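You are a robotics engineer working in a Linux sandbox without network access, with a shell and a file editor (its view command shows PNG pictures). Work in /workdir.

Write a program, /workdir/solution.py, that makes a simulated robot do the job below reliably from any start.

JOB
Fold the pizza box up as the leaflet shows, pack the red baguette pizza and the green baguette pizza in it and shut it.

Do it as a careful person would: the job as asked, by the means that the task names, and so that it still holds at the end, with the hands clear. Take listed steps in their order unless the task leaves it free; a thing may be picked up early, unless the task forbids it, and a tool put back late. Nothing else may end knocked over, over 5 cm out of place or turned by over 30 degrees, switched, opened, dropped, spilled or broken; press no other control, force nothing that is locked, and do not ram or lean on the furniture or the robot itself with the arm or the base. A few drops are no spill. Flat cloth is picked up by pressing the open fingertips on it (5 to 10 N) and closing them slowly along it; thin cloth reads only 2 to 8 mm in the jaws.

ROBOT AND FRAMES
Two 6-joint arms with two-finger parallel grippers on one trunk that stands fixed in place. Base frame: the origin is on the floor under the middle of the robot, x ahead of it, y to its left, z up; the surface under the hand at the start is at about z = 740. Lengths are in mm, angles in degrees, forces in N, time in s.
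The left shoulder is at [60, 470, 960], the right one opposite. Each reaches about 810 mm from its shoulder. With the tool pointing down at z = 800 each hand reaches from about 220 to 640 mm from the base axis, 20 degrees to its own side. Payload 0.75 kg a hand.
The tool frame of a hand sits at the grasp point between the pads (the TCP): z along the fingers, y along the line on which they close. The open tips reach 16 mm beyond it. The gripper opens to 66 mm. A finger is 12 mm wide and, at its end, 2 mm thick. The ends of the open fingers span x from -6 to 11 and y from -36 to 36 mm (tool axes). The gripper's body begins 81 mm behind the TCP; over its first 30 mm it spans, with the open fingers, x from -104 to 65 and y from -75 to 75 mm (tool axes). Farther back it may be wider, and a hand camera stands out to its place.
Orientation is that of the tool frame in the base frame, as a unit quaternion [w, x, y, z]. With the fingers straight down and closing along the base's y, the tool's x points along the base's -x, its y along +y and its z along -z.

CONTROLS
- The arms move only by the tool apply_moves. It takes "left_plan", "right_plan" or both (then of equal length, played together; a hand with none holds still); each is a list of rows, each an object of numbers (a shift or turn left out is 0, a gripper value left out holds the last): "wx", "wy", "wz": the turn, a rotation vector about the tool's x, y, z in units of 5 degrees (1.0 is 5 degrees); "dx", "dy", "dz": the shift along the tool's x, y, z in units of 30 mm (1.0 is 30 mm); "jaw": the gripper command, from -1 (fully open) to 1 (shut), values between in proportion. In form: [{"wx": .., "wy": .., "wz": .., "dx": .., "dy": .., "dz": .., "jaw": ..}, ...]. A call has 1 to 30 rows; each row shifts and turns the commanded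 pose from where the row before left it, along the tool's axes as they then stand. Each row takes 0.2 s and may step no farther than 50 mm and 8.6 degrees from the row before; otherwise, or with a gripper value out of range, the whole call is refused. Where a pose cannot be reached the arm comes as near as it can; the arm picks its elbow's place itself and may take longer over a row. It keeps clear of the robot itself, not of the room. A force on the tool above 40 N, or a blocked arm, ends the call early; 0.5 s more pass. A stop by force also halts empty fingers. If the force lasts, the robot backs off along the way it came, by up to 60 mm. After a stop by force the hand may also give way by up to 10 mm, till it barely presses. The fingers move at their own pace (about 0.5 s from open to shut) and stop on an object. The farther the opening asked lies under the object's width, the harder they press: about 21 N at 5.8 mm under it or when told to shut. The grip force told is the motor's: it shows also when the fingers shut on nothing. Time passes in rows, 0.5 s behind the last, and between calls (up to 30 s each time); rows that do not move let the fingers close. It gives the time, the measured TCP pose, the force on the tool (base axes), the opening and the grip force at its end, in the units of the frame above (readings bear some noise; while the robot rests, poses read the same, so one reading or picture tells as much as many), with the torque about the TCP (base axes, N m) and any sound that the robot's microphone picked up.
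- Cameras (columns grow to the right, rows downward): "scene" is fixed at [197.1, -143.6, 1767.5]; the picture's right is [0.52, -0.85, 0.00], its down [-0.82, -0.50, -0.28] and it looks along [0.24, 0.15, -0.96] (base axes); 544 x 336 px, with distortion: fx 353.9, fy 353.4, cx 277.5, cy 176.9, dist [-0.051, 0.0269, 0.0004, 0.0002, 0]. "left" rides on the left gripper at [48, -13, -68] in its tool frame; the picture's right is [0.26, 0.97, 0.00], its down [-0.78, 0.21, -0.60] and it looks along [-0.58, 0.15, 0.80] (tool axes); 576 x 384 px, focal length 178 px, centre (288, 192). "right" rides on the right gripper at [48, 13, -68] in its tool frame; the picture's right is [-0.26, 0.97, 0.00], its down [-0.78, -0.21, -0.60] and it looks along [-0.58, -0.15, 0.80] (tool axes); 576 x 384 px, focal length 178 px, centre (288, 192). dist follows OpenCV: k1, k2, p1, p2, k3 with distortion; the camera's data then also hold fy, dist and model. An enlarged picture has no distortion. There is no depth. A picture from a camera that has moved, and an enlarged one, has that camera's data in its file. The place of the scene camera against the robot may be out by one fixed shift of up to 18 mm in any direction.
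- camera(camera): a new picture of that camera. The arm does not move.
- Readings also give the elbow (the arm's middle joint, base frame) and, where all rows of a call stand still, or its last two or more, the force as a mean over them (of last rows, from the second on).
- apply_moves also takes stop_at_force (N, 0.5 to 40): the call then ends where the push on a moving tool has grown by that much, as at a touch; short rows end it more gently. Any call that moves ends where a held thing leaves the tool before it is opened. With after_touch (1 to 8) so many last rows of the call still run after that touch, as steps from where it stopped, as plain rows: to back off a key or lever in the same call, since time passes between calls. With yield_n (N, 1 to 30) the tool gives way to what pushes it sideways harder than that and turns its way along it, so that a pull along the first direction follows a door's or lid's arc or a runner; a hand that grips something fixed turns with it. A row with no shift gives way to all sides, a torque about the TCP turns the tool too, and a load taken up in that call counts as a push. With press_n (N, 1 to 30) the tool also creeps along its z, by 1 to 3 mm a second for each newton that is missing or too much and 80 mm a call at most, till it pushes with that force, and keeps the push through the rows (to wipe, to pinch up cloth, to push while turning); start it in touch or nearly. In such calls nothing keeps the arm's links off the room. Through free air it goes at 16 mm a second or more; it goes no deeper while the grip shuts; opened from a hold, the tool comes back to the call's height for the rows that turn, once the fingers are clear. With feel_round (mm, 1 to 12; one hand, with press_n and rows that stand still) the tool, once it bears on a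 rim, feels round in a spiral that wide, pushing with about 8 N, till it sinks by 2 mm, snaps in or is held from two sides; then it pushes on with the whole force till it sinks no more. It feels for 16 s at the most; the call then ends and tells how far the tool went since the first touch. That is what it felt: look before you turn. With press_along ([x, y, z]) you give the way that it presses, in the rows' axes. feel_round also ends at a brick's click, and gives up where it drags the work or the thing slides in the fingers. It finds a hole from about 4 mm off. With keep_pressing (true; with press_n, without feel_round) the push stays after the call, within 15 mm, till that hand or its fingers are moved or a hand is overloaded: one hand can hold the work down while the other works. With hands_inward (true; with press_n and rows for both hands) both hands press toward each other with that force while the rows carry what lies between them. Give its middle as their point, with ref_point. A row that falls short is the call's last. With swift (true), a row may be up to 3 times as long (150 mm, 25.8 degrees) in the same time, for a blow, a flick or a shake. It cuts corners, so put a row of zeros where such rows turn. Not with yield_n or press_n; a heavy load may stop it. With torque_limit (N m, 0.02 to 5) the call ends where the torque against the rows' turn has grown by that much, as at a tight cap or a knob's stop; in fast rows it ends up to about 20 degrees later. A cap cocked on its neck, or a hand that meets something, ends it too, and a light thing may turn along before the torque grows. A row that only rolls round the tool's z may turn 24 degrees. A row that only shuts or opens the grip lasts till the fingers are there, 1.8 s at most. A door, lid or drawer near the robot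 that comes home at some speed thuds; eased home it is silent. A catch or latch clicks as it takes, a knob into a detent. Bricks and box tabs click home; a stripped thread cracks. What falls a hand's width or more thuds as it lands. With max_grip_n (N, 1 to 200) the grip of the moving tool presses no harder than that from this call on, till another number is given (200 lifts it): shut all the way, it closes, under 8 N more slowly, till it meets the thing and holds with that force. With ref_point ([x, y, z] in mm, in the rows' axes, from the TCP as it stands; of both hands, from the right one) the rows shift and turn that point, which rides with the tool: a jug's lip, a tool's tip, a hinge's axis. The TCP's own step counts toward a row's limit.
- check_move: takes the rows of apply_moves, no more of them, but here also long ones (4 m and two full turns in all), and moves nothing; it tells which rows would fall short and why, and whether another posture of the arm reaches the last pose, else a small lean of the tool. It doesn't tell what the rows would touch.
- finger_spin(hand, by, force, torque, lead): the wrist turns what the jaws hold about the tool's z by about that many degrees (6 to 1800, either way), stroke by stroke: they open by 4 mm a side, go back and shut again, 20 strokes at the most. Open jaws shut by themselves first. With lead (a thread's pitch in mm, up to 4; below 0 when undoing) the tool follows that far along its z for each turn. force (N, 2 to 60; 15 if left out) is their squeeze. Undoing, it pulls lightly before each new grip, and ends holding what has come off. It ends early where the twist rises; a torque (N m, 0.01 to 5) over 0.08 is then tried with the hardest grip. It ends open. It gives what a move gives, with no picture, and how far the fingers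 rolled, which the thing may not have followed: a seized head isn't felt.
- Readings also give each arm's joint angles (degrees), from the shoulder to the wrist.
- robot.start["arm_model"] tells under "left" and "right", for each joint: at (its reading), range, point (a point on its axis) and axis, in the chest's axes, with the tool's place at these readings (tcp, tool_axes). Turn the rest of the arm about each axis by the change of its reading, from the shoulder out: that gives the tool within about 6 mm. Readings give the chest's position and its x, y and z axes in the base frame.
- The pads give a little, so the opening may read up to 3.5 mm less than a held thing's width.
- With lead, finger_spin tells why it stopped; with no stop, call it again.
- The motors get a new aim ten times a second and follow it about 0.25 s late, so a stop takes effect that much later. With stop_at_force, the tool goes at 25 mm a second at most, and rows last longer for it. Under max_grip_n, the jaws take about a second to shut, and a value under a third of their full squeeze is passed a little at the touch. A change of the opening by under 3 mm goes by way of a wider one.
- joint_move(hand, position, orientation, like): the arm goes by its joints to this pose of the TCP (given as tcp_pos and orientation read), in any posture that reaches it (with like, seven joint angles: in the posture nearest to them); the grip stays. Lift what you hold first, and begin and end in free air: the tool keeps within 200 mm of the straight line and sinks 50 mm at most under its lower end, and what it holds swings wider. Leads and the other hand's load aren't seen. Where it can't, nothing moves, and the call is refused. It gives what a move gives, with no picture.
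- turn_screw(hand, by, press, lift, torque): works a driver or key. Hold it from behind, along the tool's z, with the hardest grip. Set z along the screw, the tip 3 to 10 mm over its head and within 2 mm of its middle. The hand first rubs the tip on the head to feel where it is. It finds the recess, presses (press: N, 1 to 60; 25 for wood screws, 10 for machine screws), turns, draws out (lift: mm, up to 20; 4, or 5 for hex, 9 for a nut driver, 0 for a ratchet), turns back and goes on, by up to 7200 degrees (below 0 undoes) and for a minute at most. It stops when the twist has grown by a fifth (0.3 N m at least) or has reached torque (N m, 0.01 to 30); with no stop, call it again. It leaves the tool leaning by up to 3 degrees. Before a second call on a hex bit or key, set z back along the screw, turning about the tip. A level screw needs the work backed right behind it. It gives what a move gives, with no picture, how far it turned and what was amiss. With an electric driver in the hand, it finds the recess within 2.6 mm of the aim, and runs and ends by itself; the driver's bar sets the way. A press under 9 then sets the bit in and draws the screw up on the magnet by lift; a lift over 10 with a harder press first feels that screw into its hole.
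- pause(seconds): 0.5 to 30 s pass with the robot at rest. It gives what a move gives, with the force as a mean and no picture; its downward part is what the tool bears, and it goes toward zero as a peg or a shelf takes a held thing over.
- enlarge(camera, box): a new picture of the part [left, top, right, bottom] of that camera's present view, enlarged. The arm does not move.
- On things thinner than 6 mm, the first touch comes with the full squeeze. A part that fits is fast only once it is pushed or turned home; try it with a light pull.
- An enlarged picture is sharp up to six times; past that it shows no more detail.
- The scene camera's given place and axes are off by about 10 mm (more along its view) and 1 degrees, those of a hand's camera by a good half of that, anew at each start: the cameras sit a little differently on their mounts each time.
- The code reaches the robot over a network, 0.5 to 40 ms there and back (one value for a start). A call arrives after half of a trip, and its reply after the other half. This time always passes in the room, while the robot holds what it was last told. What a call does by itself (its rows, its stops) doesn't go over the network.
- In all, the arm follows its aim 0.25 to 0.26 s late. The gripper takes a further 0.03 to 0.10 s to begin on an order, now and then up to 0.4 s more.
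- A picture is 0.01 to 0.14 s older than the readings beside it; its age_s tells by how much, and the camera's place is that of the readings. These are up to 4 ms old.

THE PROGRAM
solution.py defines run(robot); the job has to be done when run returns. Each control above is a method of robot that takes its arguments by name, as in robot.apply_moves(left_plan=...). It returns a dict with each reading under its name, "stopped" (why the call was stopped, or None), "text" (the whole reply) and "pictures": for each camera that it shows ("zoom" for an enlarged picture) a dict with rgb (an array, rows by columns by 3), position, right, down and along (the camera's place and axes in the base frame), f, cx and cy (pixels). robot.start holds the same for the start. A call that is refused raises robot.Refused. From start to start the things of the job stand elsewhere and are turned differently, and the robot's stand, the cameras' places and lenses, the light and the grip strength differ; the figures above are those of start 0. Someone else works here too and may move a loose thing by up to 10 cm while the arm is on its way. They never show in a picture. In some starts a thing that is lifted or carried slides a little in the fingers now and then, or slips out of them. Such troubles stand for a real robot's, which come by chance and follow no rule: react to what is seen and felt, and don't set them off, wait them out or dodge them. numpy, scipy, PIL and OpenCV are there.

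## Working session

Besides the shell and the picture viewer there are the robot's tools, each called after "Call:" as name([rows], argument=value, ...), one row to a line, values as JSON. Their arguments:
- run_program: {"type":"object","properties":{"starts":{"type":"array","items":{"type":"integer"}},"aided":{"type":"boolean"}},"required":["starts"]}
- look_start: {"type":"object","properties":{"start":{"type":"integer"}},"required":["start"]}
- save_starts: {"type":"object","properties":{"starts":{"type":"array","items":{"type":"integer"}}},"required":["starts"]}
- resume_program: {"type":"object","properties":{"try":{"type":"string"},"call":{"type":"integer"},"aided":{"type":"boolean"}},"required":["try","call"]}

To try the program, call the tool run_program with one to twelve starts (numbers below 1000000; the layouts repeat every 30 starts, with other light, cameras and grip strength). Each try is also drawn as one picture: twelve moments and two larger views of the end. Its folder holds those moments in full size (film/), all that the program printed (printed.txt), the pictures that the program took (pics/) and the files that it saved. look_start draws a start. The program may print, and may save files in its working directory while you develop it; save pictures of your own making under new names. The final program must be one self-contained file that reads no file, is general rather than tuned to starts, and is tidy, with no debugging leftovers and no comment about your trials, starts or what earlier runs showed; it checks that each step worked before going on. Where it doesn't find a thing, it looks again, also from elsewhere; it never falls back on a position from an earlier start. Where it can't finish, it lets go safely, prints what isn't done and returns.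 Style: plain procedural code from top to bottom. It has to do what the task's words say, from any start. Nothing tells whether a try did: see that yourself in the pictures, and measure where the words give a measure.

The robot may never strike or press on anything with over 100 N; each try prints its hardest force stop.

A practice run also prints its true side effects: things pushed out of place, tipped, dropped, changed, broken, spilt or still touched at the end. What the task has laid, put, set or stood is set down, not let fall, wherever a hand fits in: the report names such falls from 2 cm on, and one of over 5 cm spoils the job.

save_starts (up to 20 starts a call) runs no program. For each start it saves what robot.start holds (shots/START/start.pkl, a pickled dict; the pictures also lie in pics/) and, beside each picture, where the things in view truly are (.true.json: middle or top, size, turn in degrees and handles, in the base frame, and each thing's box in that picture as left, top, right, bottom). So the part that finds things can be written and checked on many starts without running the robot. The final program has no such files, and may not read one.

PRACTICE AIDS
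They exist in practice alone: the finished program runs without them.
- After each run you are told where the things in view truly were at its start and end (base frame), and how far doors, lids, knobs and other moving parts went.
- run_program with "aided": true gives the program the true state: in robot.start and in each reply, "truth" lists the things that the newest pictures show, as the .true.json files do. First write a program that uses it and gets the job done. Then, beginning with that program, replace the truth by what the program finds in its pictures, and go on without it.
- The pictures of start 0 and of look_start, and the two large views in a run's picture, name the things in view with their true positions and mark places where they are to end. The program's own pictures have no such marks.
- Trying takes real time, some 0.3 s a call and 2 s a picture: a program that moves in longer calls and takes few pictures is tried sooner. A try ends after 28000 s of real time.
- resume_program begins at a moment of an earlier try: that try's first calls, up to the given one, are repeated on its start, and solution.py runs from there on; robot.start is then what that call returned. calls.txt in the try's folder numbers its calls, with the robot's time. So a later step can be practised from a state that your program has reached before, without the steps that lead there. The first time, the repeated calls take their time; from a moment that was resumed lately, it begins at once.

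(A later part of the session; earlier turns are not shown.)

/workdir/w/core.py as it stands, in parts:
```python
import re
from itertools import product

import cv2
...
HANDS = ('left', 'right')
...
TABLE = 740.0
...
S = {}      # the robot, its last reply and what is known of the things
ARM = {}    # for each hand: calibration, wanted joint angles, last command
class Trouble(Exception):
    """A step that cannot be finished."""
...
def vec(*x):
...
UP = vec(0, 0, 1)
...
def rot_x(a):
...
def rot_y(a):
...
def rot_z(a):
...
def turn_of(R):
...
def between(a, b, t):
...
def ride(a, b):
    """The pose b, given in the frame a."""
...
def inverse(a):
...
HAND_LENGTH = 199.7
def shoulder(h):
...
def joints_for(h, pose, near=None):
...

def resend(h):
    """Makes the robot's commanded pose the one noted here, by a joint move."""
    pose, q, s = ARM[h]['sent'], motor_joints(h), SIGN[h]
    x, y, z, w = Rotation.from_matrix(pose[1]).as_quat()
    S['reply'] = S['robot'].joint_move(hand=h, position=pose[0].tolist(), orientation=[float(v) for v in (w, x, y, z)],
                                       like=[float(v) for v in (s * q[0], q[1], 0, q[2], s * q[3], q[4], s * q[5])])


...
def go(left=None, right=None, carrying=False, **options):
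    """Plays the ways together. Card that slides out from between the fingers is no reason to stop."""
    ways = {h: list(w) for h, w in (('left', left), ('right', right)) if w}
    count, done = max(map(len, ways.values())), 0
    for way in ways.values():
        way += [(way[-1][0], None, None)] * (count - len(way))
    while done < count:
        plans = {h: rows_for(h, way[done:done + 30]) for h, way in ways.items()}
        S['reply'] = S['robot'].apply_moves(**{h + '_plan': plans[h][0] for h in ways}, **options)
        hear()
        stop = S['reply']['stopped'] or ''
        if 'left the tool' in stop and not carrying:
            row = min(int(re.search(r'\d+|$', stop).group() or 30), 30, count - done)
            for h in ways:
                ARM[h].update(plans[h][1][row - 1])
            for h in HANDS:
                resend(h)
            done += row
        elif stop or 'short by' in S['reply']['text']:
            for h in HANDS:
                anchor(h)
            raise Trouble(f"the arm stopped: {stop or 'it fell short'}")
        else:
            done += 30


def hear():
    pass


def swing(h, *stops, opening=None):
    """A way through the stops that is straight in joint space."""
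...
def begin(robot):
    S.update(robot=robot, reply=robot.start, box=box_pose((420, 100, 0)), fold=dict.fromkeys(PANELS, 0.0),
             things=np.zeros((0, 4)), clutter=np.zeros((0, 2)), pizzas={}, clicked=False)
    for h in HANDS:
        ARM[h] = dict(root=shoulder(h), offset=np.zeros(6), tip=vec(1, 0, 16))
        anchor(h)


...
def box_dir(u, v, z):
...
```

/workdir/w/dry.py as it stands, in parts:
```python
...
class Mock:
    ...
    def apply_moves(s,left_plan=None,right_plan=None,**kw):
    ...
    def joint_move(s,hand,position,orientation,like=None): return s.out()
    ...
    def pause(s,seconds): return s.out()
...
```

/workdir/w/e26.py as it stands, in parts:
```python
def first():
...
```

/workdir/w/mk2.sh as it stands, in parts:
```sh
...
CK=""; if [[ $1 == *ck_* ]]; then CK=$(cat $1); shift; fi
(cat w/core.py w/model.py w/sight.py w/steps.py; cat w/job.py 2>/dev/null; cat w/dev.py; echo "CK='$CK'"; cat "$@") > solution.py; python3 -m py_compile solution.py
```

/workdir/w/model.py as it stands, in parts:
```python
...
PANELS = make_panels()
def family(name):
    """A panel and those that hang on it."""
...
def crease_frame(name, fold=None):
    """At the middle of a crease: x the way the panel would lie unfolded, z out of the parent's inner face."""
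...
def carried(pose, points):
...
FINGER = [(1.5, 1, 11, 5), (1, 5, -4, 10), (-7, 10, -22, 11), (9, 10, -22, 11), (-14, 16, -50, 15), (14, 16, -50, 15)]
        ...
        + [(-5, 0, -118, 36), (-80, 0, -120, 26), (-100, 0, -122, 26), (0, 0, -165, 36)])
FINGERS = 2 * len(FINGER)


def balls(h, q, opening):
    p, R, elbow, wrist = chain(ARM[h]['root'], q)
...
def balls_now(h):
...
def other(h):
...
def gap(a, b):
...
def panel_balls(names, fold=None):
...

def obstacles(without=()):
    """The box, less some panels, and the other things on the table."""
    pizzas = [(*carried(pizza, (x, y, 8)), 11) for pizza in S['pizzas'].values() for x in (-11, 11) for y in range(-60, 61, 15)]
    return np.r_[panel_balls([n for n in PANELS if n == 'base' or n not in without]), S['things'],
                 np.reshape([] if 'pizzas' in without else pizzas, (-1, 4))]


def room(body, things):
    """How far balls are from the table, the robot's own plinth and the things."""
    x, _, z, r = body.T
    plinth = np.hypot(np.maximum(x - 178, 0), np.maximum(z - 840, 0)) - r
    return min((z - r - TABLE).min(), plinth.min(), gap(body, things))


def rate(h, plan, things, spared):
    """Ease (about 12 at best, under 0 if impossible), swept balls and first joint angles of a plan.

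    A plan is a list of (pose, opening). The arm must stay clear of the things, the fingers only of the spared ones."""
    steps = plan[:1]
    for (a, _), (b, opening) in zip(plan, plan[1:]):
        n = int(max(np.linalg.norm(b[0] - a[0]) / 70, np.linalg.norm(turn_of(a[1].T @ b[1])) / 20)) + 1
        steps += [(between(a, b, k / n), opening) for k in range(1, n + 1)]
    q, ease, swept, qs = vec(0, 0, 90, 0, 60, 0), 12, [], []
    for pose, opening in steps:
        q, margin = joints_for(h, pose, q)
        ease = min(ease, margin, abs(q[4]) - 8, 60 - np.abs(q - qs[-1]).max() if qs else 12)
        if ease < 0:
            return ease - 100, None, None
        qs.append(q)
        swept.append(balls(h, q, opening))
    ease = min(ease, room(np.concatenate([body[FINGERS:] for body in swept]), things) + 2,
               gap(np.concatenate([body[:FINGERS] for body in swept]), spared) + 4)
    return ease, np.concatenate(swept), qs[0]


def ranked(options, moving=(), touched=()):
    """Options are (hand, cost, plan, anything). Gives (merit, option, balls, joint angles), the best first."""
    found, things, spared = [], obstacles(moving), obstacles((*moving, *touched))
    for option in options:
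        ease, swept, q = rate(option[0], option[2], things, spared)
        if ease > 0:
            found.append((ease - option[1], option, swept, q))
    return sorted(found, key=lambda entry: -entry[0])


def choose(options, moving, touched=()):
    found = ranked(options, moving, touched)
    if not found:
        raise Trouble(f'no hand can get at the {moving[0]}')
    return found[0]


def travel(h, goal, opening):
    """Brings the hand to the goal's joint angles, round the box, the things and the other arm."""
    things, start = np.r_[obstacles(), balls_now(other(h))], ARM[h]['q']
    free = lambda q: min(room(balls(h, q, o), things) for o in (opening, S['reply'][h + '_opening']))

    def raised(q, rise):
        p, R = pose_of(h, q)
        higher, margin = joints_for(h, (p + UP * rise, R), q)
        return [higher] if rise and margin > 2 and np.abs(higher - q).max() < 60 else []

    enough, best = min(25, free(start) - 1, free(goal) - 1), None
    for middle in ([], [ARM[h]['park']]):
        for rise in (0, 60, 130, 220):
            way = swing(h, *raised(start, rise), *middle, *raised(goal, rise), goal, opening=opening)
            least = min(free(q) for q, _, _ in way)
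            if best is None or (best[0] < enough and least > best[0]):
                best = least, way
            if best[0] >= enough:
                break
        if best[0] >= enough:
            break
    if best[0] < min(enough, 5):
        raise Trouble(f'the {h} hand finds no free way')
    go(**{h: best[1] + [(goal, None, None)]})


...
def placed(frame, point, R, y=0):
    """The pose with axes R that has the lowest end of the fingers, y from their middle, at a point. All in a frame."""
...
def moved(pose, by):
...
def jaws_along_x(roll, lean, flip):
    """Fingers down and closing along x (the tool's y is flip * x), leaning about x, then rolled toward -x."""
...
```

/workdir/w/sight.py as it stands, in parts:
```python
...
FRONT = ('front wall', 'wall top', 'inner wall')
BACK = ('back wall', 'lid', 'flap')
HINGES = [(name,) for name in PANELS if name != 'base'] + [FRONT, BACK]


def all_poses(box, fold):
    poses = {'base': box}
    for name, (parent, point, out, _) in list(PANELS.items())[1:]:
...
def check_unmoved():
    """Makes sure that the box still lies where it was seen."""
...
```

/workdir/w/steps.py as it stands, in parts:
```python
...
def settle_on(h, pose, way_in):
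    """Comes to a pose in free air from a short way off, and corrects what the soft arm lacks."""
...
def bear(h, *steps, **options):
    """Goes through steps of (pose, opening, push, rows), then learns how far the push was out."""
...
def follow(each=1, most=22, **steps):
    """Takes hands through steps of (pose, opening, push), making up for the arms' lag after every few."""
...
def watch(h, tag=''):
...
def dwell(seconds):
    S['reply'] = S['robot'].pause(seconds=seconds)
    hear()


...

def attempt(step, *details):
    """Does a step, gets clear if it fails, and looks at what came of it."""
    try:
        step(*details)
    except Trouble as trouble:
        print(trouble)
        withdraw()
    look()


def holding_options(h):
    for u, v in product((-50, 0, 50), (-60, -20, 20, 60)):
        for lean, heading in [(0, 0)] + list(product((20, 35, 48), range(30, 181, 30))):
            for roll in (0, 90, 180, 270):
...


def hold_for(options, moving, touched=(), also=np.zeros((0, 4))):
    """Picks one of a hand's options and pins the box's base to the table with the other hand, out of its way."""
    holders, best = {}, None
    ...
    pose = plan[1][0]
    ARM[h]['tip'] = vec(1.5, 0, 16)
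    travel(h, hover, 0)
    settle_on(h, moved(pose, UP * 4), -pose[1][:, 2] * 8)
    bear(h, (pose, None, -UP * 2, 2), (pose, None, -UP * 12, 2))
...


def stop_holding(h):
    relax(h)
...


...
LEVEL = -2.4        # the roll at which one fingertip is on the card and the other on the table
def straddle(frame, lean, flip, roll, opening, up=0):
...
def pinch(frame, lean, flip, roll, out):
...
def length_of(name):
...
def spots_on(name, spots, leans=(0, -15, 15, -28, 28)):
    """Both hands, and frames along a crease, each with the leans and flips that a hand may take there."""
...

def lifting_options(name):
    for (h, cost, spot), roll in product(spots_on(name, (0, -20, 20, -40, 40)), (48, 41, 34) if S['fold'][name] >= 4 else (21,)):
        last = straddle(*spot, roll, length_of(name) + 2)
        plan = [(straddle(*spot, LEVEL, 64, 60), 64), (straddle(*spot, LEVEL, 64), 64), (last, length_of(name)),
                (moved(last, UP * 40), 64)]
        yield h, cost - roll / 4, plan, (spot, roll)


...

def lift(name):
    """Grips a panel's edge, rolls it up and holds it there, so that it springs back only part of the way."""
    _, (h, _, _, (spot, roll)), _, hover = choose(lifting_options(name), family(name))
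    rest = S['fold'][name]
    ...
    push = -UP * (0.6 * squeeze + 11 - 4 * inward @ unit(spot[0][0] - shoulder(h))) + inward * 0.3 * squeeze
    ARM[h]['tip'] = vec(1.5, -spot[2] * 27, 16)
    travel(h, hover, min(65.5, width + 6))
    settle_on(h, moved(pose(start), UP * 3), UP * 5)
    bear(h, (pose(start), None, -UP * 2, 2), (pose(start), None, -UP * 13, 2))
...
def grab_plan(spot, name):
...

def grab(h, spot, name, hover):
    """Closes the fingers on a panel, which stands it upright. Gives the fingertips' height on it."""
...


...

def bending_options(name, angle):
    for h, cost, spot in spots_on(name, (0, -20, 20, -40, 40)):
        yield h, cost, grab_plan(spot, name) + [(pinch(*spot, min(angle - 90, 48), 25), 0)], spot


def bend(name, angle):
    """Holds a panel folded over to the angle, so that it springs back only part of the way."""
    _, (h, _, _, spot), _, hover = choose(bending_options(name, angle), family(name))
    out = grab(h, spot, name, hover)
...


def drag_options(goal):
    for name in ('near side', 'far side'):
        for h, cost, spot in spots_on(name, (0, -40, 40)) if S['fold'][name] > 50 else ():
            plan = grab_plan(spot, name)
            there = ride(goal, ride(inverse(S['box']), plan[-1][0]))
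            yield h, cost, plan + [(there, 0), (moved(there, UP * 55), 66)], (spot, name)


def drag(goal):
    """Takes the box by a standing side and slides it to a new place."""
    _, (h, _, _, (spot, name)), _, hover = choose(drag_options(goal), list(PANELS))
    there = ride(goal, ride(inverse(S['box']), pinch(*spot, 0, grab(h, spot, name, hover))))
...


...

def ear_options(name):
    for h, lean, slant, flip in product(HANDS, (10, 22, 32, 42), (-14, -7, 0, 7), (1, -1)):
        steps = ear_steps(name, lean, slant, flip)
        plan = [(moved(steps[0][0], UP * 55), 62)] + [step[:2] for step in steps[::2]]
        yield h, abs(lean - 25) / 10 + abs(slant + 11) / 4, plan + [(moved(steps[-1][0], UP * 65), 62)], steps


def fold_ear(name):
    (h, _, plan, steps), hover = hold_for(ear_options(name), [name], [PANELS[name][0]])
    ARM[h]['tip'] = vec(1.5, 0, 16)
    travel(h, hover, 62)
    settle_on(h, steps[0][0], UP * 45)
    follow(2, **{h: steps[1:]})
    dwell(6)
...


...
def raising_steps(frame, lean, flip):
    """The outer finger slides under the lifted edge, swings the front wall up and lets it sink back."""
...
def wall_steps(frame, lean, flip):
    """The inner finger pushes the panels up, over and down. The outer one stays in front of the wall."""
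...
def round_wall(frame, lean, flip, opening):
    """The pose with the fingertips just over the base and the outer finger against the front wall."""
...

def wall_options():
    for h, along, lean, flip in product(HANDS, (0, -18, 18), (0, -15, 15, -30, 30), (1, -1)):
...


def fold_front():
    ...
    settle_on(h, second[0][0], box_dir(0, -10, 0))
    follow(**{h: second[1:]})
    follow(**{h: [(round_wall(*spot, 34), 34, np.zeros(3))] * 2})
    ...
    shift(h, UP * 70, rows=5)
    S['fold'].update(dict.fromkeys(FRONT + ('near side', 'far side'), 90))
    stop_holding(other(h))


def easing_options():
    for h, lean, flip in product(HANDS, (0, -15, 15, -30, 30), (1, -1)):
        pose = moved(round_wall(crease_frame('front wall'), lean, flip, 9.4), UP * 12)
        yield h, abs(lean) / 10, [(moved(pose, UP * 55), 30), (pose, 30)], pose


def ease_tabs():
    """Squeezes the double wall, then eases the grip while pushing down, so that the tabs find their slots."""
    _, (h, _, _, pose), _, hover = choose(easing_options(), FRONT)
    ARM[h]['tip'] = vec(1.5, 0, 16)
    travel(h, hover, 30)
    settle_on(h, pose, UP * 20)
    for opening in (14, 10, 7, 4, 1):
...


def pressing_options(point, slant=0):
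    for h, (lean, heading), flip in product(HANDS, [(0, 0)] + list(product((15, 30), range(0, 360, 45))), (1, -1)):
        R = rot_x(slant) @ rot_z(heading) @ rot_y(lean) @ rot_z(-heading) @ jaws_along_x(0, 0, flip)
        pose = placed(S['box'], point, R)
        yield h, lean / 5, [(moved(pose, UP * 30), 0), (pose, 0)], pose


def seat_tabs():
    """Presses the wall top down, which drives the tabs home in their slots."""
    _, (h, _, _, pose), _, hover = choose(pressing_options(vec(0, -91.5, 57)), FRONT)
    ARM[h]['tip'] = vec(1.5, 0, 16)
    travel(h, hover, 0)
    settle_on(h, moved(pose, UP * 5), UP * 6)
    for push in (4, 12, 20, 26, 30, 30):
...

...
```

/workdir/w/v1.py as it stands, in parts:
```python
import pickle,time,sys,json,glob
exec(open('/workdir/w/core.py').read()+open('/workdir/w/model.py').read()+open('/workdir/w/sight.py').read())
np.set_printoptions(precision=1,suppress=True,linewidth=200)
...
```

```bash
cd /workdir; for f in core model sight steps dev; do cp w/$f.py w/${f}_v2.py.txt; done
python3 - <<'E'
def sub(f,*pairs):
    s=open(f).read()
    for a,b in pairs:
        assert s.count(a)==1,(f,s.count(a),a)
        s=s.replace(a,b)
    open(f,'w').write(s)

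sub('w/core.py',
("from itertools import product\n","from itertools import islice, product, tee\n"),
("""        S['reply'] = S['robot'].apply_moves(**{h + '_plan': plans[h][0] for h in ways}, **options)
        hear()
""","""        note(S['robot'].apply_moves(**{h + '_plan': plans[h][0] for h in ways}, **options))
"""),
("""def hear():
    pass


""",""),
("""def resend(h):""","""def note(reply):
    S['reply'] = reply
    S['clicks'] += reply['text'].count('click')


def resend(h):"""),
("""    S['reply'] = S['robot'].joint_move(hand=h, position=pose[0].tolist(), orientation=[float(v) for v in (w, x, y, z)],
                                       like=[float(v) for v in (s * q[0], q[1], 0, q[2], s * q[3], q[4], s * q[5])])
""","""    note(S['robot'].joint_move(hand=h, position=pose[0].tolist(), orientation=[float(v) for v in (w, x, y, z)],
                               like=[float(v) for v in (s * q[0], q[1], 0, q[2], s * q[3], q[4], s * q[5])]))
"""),
("pizzas={}, clicked=False)","pizzas={}, packed={}, clicks=0)"),
)

s=open('w/model.py').read()
a=s.index("def obstacles("); b=s.index("def room(")
s=s[:a]+'''def obstacles(without=()):
    """The box, less some panels, and the other things on the table."""
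    parts = [panel_balls([n for n in PANELS if n == 'base' or n not in without]), S['things']]
    if 'pizzas' not in without:
        parts.append(np.c_[S['clutter'], np.full((len(S['clutter']), 2), (TABLE + 7, 5))])
        parts += [np.c_[carried(pizza, PIZZA), np.full(len(PIZZA), 11)] for pizza in S['pizzas'].values()]
    return np.concatenate(parts)


'''+s[b:]
s=s.replace("FINGERS = 2 * len(FINGER)\n","FINGERS = 2 * len(FINGER)\nPIZZA = [(x, y, 8) for x in (-11, 11) for y in range(-60, 61, 15)]\nEASY = 12\n")
a=s.index("def rate("); b=s.index("def travel(")
s=s[:a]+'''def rate(h, plan, things, spared):
    """Ease (under 0 if impossible), swept balls and first joint angles of a plan.

    A plan is a list of (pose, opening). The arm must stay clear of the things, the fingers only of the spared ones."""
    if max(np.linalg.norm(p - R[:, 2] * HAND_LENGTH - shoulder(h)) for (p, R), _ in plan) > 605:
        return -1, None, None
    steps = plan[:1]
    for (a, _), (b, opening) in zip(plan, plan[1:]):
        n = int(max(np.linalg.norm(b[0] - a[0]) / 70, np.linalg.norm(turn_of(a[1].T @ b[1])) / 20)) + 1
        steps += [(between(a, b, k / n), opening) for k in range(1, n)] + [(b, opening)]
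    q, ease, swept, qs = vec(0, 0, 90, 0, 60, 0), EASY, [], []
    for pose, opening in steps:
        q, margin = joints_for(h, pose, q)
        ease = min(ease, margin, abs(q[4]) - 8, 60 - np.abs(q - qs[-1]).max() if qs else EASY)
        if ease <= 0:
            return -1, None, None
        qs.append(q)
    for q, (_, opening) in zip(qs, steps):
        swept.append(balls(h, q, opening))
        ease = min(ease, room(swept[-1][FINGERS:], things) + 2, gap(swept[-1][:FINGERS], spared) + 4)
        if ease <= 0:
            return -1, None, None
    return ease, np.concatenate(swept), qs[0]


def ranked(options, moving=(), touched=()):
    """Options are (hand, cost, plan, anything). Yields (merit, option, balls, joint angles), the best first."""
    found, things, spared = [], obstacles(moving), obstacles((*moving, *touched))
    for option in sorted(options, key=lambda option: option[1]):
        while found and found[-1][0] >= EASY - option[1]:
            yield found.pop()
        ease, swept, q = rate(option[0], option[2], things, spared)
        if ease > 0:
            found = sorted(found + [(ease - option[1], option, swept, q)], key=lambda entry: entry[0])
    yield from found[::-1]


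def choose(options, moving, touched=()):
    for entry in ranked(options, moving, touched):
        return entry
    raise Trouble(f'no hand can get at the {moving[0]}')


'''+s[b:]
open('w/model.py','w').write(s)

sub('w/steps.py',
("""    S['reply'] = S['robot'].pause(seconds=seconds)
    hear()
""","""    note(S['robot'].pause(seconds=seconds))
"""),
)
s=open('w/steps.py').read()
a=s.index("def attempt("); b=s.index("def holding_options")
s=s[:a]+'''def approach(h, hover, opening, tip=(1.5, 0, 16)):
    """Brings the first hand of a step over the box, and makes sure that the box is still where it was."""
    ARM[h]['tip'] = vec(*tip)
    travel(h, hover, opening)
    check_unmoved()


def join_in(h, hover, opening):
    ARM[h]['tip'] = vec(1.5, 0, 16)
    travel(h, hover, opening)


'''+s[b:]
a=s.index("def hold_for("); b=s.index("def stop_holding")
s=s[:a]+'''def choose_pair(options, moving, touched=(), also=np.zeros((0, 4))):
    """Picks one of a hand's options, and a place out of its way where the other hand pins the base to the table."""
    holders, best = {}, None
    for work in islice(ranked(options, moving, touched), 24):
        if best and best[0] >= work[0]:
            break
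        h = other(work[1][0])
        holders[h], entries = tee(holders.get(h) or ranked(holding_options(h)))
        for hold in entries:
            if best and best[0] >= min(work[0], hold[0]):
                break
            apart = gap(hold[2][-len(balls_now(h)):], np.r_[work[2], also])
            total = min(work[0], hold[0], apart / 3)
            if apart > 8 and (best is None or total > best[0]):
                best = total, work, hold
    if best is None:
        raise Trouble(f'the hands cannot both get at the {moving[0]}')
    return best


def hold_base(hold):
    _, (h, _, (_, (pose, _)), _), _, hover = hold
    approach(h, hover, 0)
    settle_on(h, moved(pose, UP * 4), -pose[1][:, 2] * 8)
    bear(h, (pose, None, -UP * 2, 2), (pose, None, -UP * 12, 2))
    bear(h, (pose, None, -UP * 22, 2))
    bear(h, (pose, None, -UP * 22, 1))
    watch(h, 'holds')


'''+s[b:]
open('w/steps.py','w').write(s)

sub('w/steps.py',
("""def lifting_options(name):
    for (h, cost, spot), roll in product(spots_on(name, (0, -20, 20, -40, 40)), (48, 41, 34) if S['fold'][name] >= 4 else (21,)):
        last = straddle(*spot, roll, length_of(name) + 2)
        plan = [(straddle(*spot, LEVEL, 64, 60), 64), (straddle(*spot, LEVEL, 64), 64), (last, length_of(name)),
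                (moved(last, UP * 40), 64)]
        yield h, cost - roll / 4, plan, (spot, roll)
""","""def plan_lift(name):
    options, rolls = [], (48, 41, 34) if S['fold'][name] >= 4 else (21,)
    for (h, cost, spot), roll in product(spots_on(name, (0, -20, 20, -40, 40)), rolls):
        last = straddle(*spot, roll, length_of(name) + 2)
        plan = [(straddle(*spot, LEVEL, 64, 60), 64), (straddle(*spot, LEVEL, 64), 64), (last, length_of(name)),
                (moved(last, UP * 40), 64)]
        if carried(spot[0], (length_of(name) + 6, 0, 0))[0] > S['edge'] + 12:
            options.append((h, cost + (rolls[0] - roll) / 4, plan, (spot, roll)))
    return choose(options, family(name))
"""),
("""def lift(name):""","""def lift(chosen, name):"""),
("""hover = choose(lifting_options(name), family(name))""","""hover = chosen"""),
("""    ARM[h]['tip'] = vec(1.5, -spot[2] * 27, 16)
    travel(h, hover, min(65.5, width + 6))
""","""    approach(h, hover, min(65.5, width + 6), (1.5, -spot[2] * 27, 16))
"""),
("""def grab(h, spot, name, hover):""","""def grab(h, spot, name, hover, come=approach):"""),
("""    ARM[h]['tip'] = vec(1.5, 0, 16)
    travel(h, hover, min(66, opening + 28))
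""","""    come(h, hover, min(66, opening + 28))
"""),
("""def bending_options(name, angle):
    for h, cost, spot in spots_on(name, (0, -20, 20, -40, 40)):
        yield h, cost, grab_plan(spot, name) + [(pinch(*spot, min(angle - 90, 48), 25), 0)], spot


def bend(name, angle):""","""def plan_bend(name, angle):
    return choose([(h, cost, grab_plan(spot, name) + [(pinch(*spot, min(angle - 90, 48), 25), 0)], spot)
                   for h, cost, spot in spots_on(name, (0, -20, 20, -40, 40))], family(name))


def bend(chosen, name, angle):"""),
("""hover = choose(bending_options(name, angle), family(name))""","""hover = chosen"""),
("""def drag_options(goal):
    for name in ('near side', 'far side'):
        for h, cost, spot in spots_on(name, (0, -40, 40)) if S['fold'][name] > 50 else ():
            plan = grab_plan(spot, name)
            there = ride(goal, ride(inverse(S['box']), plan[-1][0]))
            yield h, cost, plan + [(there, 0), (moved(there, UP * 55), 66)], (spot, name)


def drag(goal):""","""def plan_drag(goal):
    options = []
    for name in SIDES:
        for h, cost, spot in spots_on(name, (0, -40, 40)) if S['fold'][name] > 50 else ():
            plan = grab_plan(spot, name)
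            there = ride(goal, ride(inverse(S['box']), plan[-1][0]))
            options.append((h, cost, plan + [(there, 0), (moved(there, UP * 55), 66)], (spot, name)))
    return choose(options, list(PANELS))


def drag(chosen, goal):"""),
("""hover = choose(drag_options(goal), list(PANELS))""","""hover = chosen"""),
("""def ear_options(name):
    for h, lean""","""def plan_ear(name):
    options = []
    for h, lean"""),
("""        yield h, abs(lean - 25) / 10 + abs(slant + 11) / 4, plan + [(moved(steps[-1][0], UP * 65), 62)], steps


def fold_ear(name):
    (h, _, plan, steps), hover = hold_for(ear_options(name), [name], [PANELS[name][0]])
    ARM[h]['tip'] = vec(1.5, 0, 16)
    travel(h, hover, 62)
""","""        options.append((h, abs(lean - 25) / 10 + abs(slant + 11) / 4, plan + [(moved(steps[-1][0], UP * 65), 62)], steps))
    return choose_pair(options, [name], [PANELS[name][0]])


def fold_ear(chosen, name):
    _, (_, (h, _, _, steps), _, hover), hold = chosen
    hold_base(hold)
    join_in(h, hover, 62)
"""),
)
s=open('w/steps.py').read()
a=s.index("def wall_options("); b=s.index("    follow(**{h: second[1:]})")
s=s[:a]+'''def front_spots(alongs=(0, -18, 18)):
    for h, along, lean, flip in product(HANDS, alongs, (0, -15, 15, -30, 30), (1, -1)):
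        yield h, abs(lean) / 10 + abs(along) / 15, (ride(crease_frame('front wall'), (vec(0, along, 0), np.eye(3))), lean, flip)


def plan_front():
    options = []
    for h, cost, spot in front_spots():
        steps = raising_steps(*spot)
        options.append((h, cost, [(moved(steps[0][0], UP * 60), 66)] + [step[:2] for step in steps[::3]], steps))
    return choose_pair(options, FRONT, FRONT_EARS, panel_balls(FRONT, {'front wall': 96}))


def raise_front(chosen):
    _, (_, (h, _, _, steps), _, hover), hold = chosen
    hold_base(hold)
    join_in(h, hover, 66)
    settle_on(h, moved(steps[0][0], UP * 3), UP * 8)
    follow(2, **{h: steps[:-4]})
    dwell(4)
    follow(4, **{h: steps[-4:]})
    S['fold']['front wall'] = 50
    stop_holding(other(h))


def plan_wall():
    options = []
    for h, cost, spot in front_spots():
        steps = wall_steps(*spot)
        plan = [(moved(steps[0][0], box_dir(0, -30, 25)), 66)] + [step[:2] for step in steps[::2]] + [(round_wall(*spot, 12), 12)]
        options.append((h, cost, plan, (steps, spot)))
    return choose_pair(options, FRONT, FRONT_EARS, panel_balls(FRONT, dict(zip(FRONT, (91, 74, 11)))))


def fold_wall(chosen):
    """Folds the wall top over and the inner wall down, and squeezes the double wall."""
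    _, (_, (h, _, _, (steps, spot)), _, hover), hold = chosen
    hold_base(hold)
    join_in(h, hover, 66)
    settle_on(h, steps[0][0], box_dir(0, -10, 0))
'''+s[b:].replace("second[1:]","steps[1:]")
open('w/steps.py','w').write(s)
sub('w/steps.py',
("""    S['fold'].update(dict.fromkeys(FRONT + ('near side', 'far side'), 90))
""","""    S['fold'].update(zip(FRONT + SIDES, (90, 72, 107, 88, 88)))
"""),
("""def easing_options():
    for h, lean, flip in product(HANDS, (0, -15, 15, -30, 30), (1, -1)):
        pose = moved(round_wall(crease_frame('front wall'), lean, flip, 9.4), UP * 12)
        yield h, abs(lean) / 10, [(moved(pose, UP * 55), 30), (pose, 30)], pose


def ease_tabs():""","""def plan_easing():
    poses = [(h, cost, moved(round_wall(*spot, 9.4), UP * 12)) for h, cost, spot in front_spots([0])]
    return choose([(h, cost, [(moved(pose, UP * 55), 30), (pose, 30)], pose) for h, cost, pose in poses], FRONT)


def ease_tabs(chosen):"""),
("""hover = choose(easing_options(), FRONT)
    ARM[h]['tip'] = vec(1.5, 0, 16)
    travel(h, hover, 30)
""","""hover = chosen
    approach(h, hover, 30)
"""),
("""def pressing_options(point, slant=0):
    for h, (lean, heading), flip in product(HANDS, [(0, 0)] + list(product((15, 30), range(0, 360, 45))), (1, -1)):
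        R = rot_x(slant) @ rot_z(heading) @ rot_y(lean) @ rot_z(-heading) @ jaws_along_x(0, 0, flip)
        pose = placed(S['box'], point, R)
        yield h, lean / 5, [(moved(pose, UP * 30), 0), (pose, 0)], pose


def seat_tabs():""","""def plan_seating():
    options = []
    for h, (lean, heading), flip in product(HANDS, [(0, 0)] + list(product((15, 30), range(0, 360, 45))), (1, -1)):
        pose = placed(S['box'], vec(0, -91.5, 57), rot_z(heading) @ rot_y(lean) @ rot_z(-heading) @ jaws_along_x(0, 0, flip))
        options.append((h, lean / 5, [(moved(pose, UP * 30), 0), (pose, 0)], pose))
    return choose(options, FRONT)


def seat_tabs(chosen):"""),
("""hover = choose(pressing_options(vec(0, -91.5, 57)), FRONT)
    ARM[h]['tip'] = vec(1.5, 0, 16)
    travel(h, hover, 0)
""","""hover = chosen
    approach(h, hover, 0)
"""),
)
sub('w/sight.py',("BACK = ('back wall', 'lid', 'flap')\n","BACK = ('back wall', 'lid', 'flap')\nSIDES = ('far side', 'near side')\nFRONT_EARS = ('far front ear', 'near front ear')\nEARS = ('far back ear', 'near back ear') + FRONT_EARS\nWINGS = ('far wing', 'near wing')\n"))
E
grep -n "raise_lid\|RETURN_PATH" -r w/e*.py | head; sed -n '/^# ---------------------------------------------------------------- the lid/,$p' w/steps.py | head -5; cat w/e25.py | head -40; ls runs | tail -20 | tr '\n' ' '
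```

```text
# ---------------------------------------------------------------- the lid

LID_PATH = [(0, 0, 90), (8, 6, 78), (20, 12, 66), (35, 15, 58), (50, 16, 52)]
UPRIGHT_PATH = [  # the two folds, how far out on the lid the fingers push, their slant and their push
    (28, 6, 168, 48, 0), (42, 9, 168, 44, 1), (56, 12, 168, 40, 2), (70, 14, 168, 35, 2), (82, 16, 168, 35, 2),
def off(dy):
    S['box']=moved(S['box'],vec(0,dy,0))
STEPS=[('',None,0)]*29+[('shut',lambda:(off(4),shut_lid()),1)]
065_start22 066_start22 067_start22 068_start22 069_start22 070_start22 071_start22 072_start22 073_start22 074_start22 075_start22 076_start22 077_start22 078_start22 079_start22 080_start22 081_start22 082_start22 083_start22 083_start7 
```

```bash
cd /workdir; grep -n "^def \|^[A-Z_]* = " w/steps.py | tr '\n' ' ' | cut -c1-3000; ls w/job.py; grep -l "raise_lid\|lid_pushing" w/e*.py; cat w/e24.py w/e23.py w/e22.py | head -60
```

```text
5:def settle_on(h, pose, way_in): 13:def bear(h, *steps, **options): 22:def follow(each=1, most=22, **steps): 38:def watch(h, tag=''): 42:def dwell(seconds): 46:def relax(h): 52:def withdraw(): 65:def approach(h, hover, opening, tip=(1.5, 0, 16)): 72:def join_in(h, hover, opening): 77:def holding_options(h): 86:def choose_pair(options, moving, touched=(), also=np.zeros((0, 4))): 106:def hold_base(hold): 116:def stop_holding(h): 124:LENGTH = {'side': 53.2, 'wing': 45.6, 'flap': 45.5, 'wall': 51.5} 125:BEHIND = 6          # how far behind the crease the card is pinned 126:LEVEL = -2.4        # the roll at which one fingertip is on the card and the other on the table 129:def straddle(frame, lean, flip, roll, opening, up=0): 133:def pinch(frame, lean, flip, roll, out): 137:def spring_back(angle): 142:def length_of(name): 146:def spots_on(name, spots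, leans=(0, -15, 15, -28, 28)): 152:def plan_lift(name): 163:def level_out(h, spot, push): 175:def lift(chosen, name): 207:def fork(spot, name, angle, depth): 214:def depth_of(name): 218:def grab_plan(spot, name): 223:def grab(h, spot, name, hover, come=approach): 246:def let_go(h, name, outward): 252:def plan_bend(name, angle): 257:def bend(chosen, name, angle): 271:def plan_drag(goal): 281:def drag(chosen, goal): 295:EAR_PATH = [(42, -26), (42, -14), (42, -2), (40, 13), (32, 28), (18, 40), (1, 44), (-15, 42), (-26, 36), (-34, 28), (-38, 22)] 298:def ear_steps(name, lean, slant, flip): 312:def plan_ear(name): 321:def fold_ear(chosen, name): 336:FRONT_PATH = [  # the three folds, the place pushed, the hand's slant, its push, and the outer finger's place 342:def raising_steps(frame, lean, flip): 351:def wall_steps(frame, lean, flip): 363:def round_wall(frame, lean, flip, opening): 368:def front_spots(alongs=(0, -18, 18)): 373:def plan_front(): 381:def raise_front(chosen): 393:def plan_wall(): 402:def fold_wall(chosen): 426:def plan_easing(): 431:def ease_tabs(chosen): 447:def plan_seating(): 455:def seat_tabs(chosen): 471:LID_PATH = [(0, 0, 90), (8, 6, 78), (20, 12, 66), (35, 15, 58), (50, 16, 52)] 472:UPRIGHT_PATH = [  # the two folds, how far out on the lid the fingers push, their slant and their push 475:RETURN_PATH = [(91, 20, 160, 35, 2), (68, 12, 168, 35, 0), (42, 4, 172, 40, 0), (24, 0, 200, 40, 0)] 478:def lid_at(wall, lid, flap=None): 482:def lid_poses(spot, out): 488:def lifting_lid_options(): 493:def lid_pushing_options(then): 507:def raise_lid(): 532:SHUT_PATH = [(91, 25, 130, 35, 3), (91, 35, 112, 35, 3), (91, 45, 100, 35, 4), (90, 55, 93, 35, 4), (90, 65, 88, 35, 4), 535:TUCK_PATH = [  # the fingertips' place before and over the front wall, their slant and their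 push 540:def tucking_options(h): 549:def clamping_options(h): 556:def clamp_front(h): 566:def shut_lid(): 595:PLACES = [(vec(s * 31, 2, CARD), rot_z(0)) for s in (1, -1)] + [(vec(0, 2 + s * 31, CARD), rot_z(90)) for s in (1, -1)] 598:def carrying_options(pizza, place): 606:def holding_pizza(h): 611:def pack(name, place): 
STEPS=[('',None,0)]*13+[('lift I',lambda:lift('inner wall'),1),('drag',lambda:drag(box_pose((395,105,0))),0),('front',fold_front,1)]
def lifts(n):
    for k in range(5):
        if S['fold'][n]<28: attempt(lift,n)
STEPS=[('lift far',lambda:lifts('far side'),1),('bend far',lambda:bend('far side',145),0),
('drag',lambda:drag(box_pose((425,110,0))),0),
('lift near',lambda:lifts('near side'),1),('bend near',lambda:bend('near side',145),1),
('drag',lambda:drag(box_pose((398,100,0))),0),
('fbe',lambda:fold_ear('far back ear'),0),('nbe',lambda:fold_ear('near back ear'),0),
('ffe',lambda:fold_ear('far front ear'),0),('nfe',lambda:fold_ear('near front ear'),0),
('str far',lambda:bend('far side',90),0),('str near',lambda:bend('near side',90),0),
('drag',lambda:drag(box_pose((382,98,0))),0),
('lift I',lambda:lifts('inner wall'),1),('bend I',lambda:bend('inner wall',90),1)]
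def dwell(name,top,times):
    (h, _, _, (frame, R)), hover = hold_for(flattening_options(name), family(name))
    ARM[h]['tip'] = vec(1.5, 0, 16)
    travel(h, hover, 0)
    pose, normal = lambda a: flattening_pose(frame, R, a), lambda a: frame[1] @ vec(-sin(a), 0, cos(a))
    settle_on(h, pose(45), UP * 20)
    for t in times:
        ARM[h]['bias']*=0
        D['watch']=0
        follow(h, [(pose(a), 0, normal(a) * (a - 45) / 11) for a in range(60, top+1, 15)], each=3)
        D['watch']=2
        watch(h,'in')
        for k in range(0,t,30): S['reply']=S['robot'].pause(seconds=min(30,t-k))
        watch(h,f'after {t}')
        move(h, pose(105), pose(75), pose(45),push=np.zeros(3))
        watch(h,'out')
        S['reply']=S['robot'].pause(seconds=20)
        watch(h,'later')
    shift(h,UP*50); stop_holding(other(h))
STEPS=[('',None,0)]*3+[('flat far',lambda:dwell('far side',135,[0,5,15,40,90]),2)]ls: cannot access 'w/job.py': No such file or directory
```

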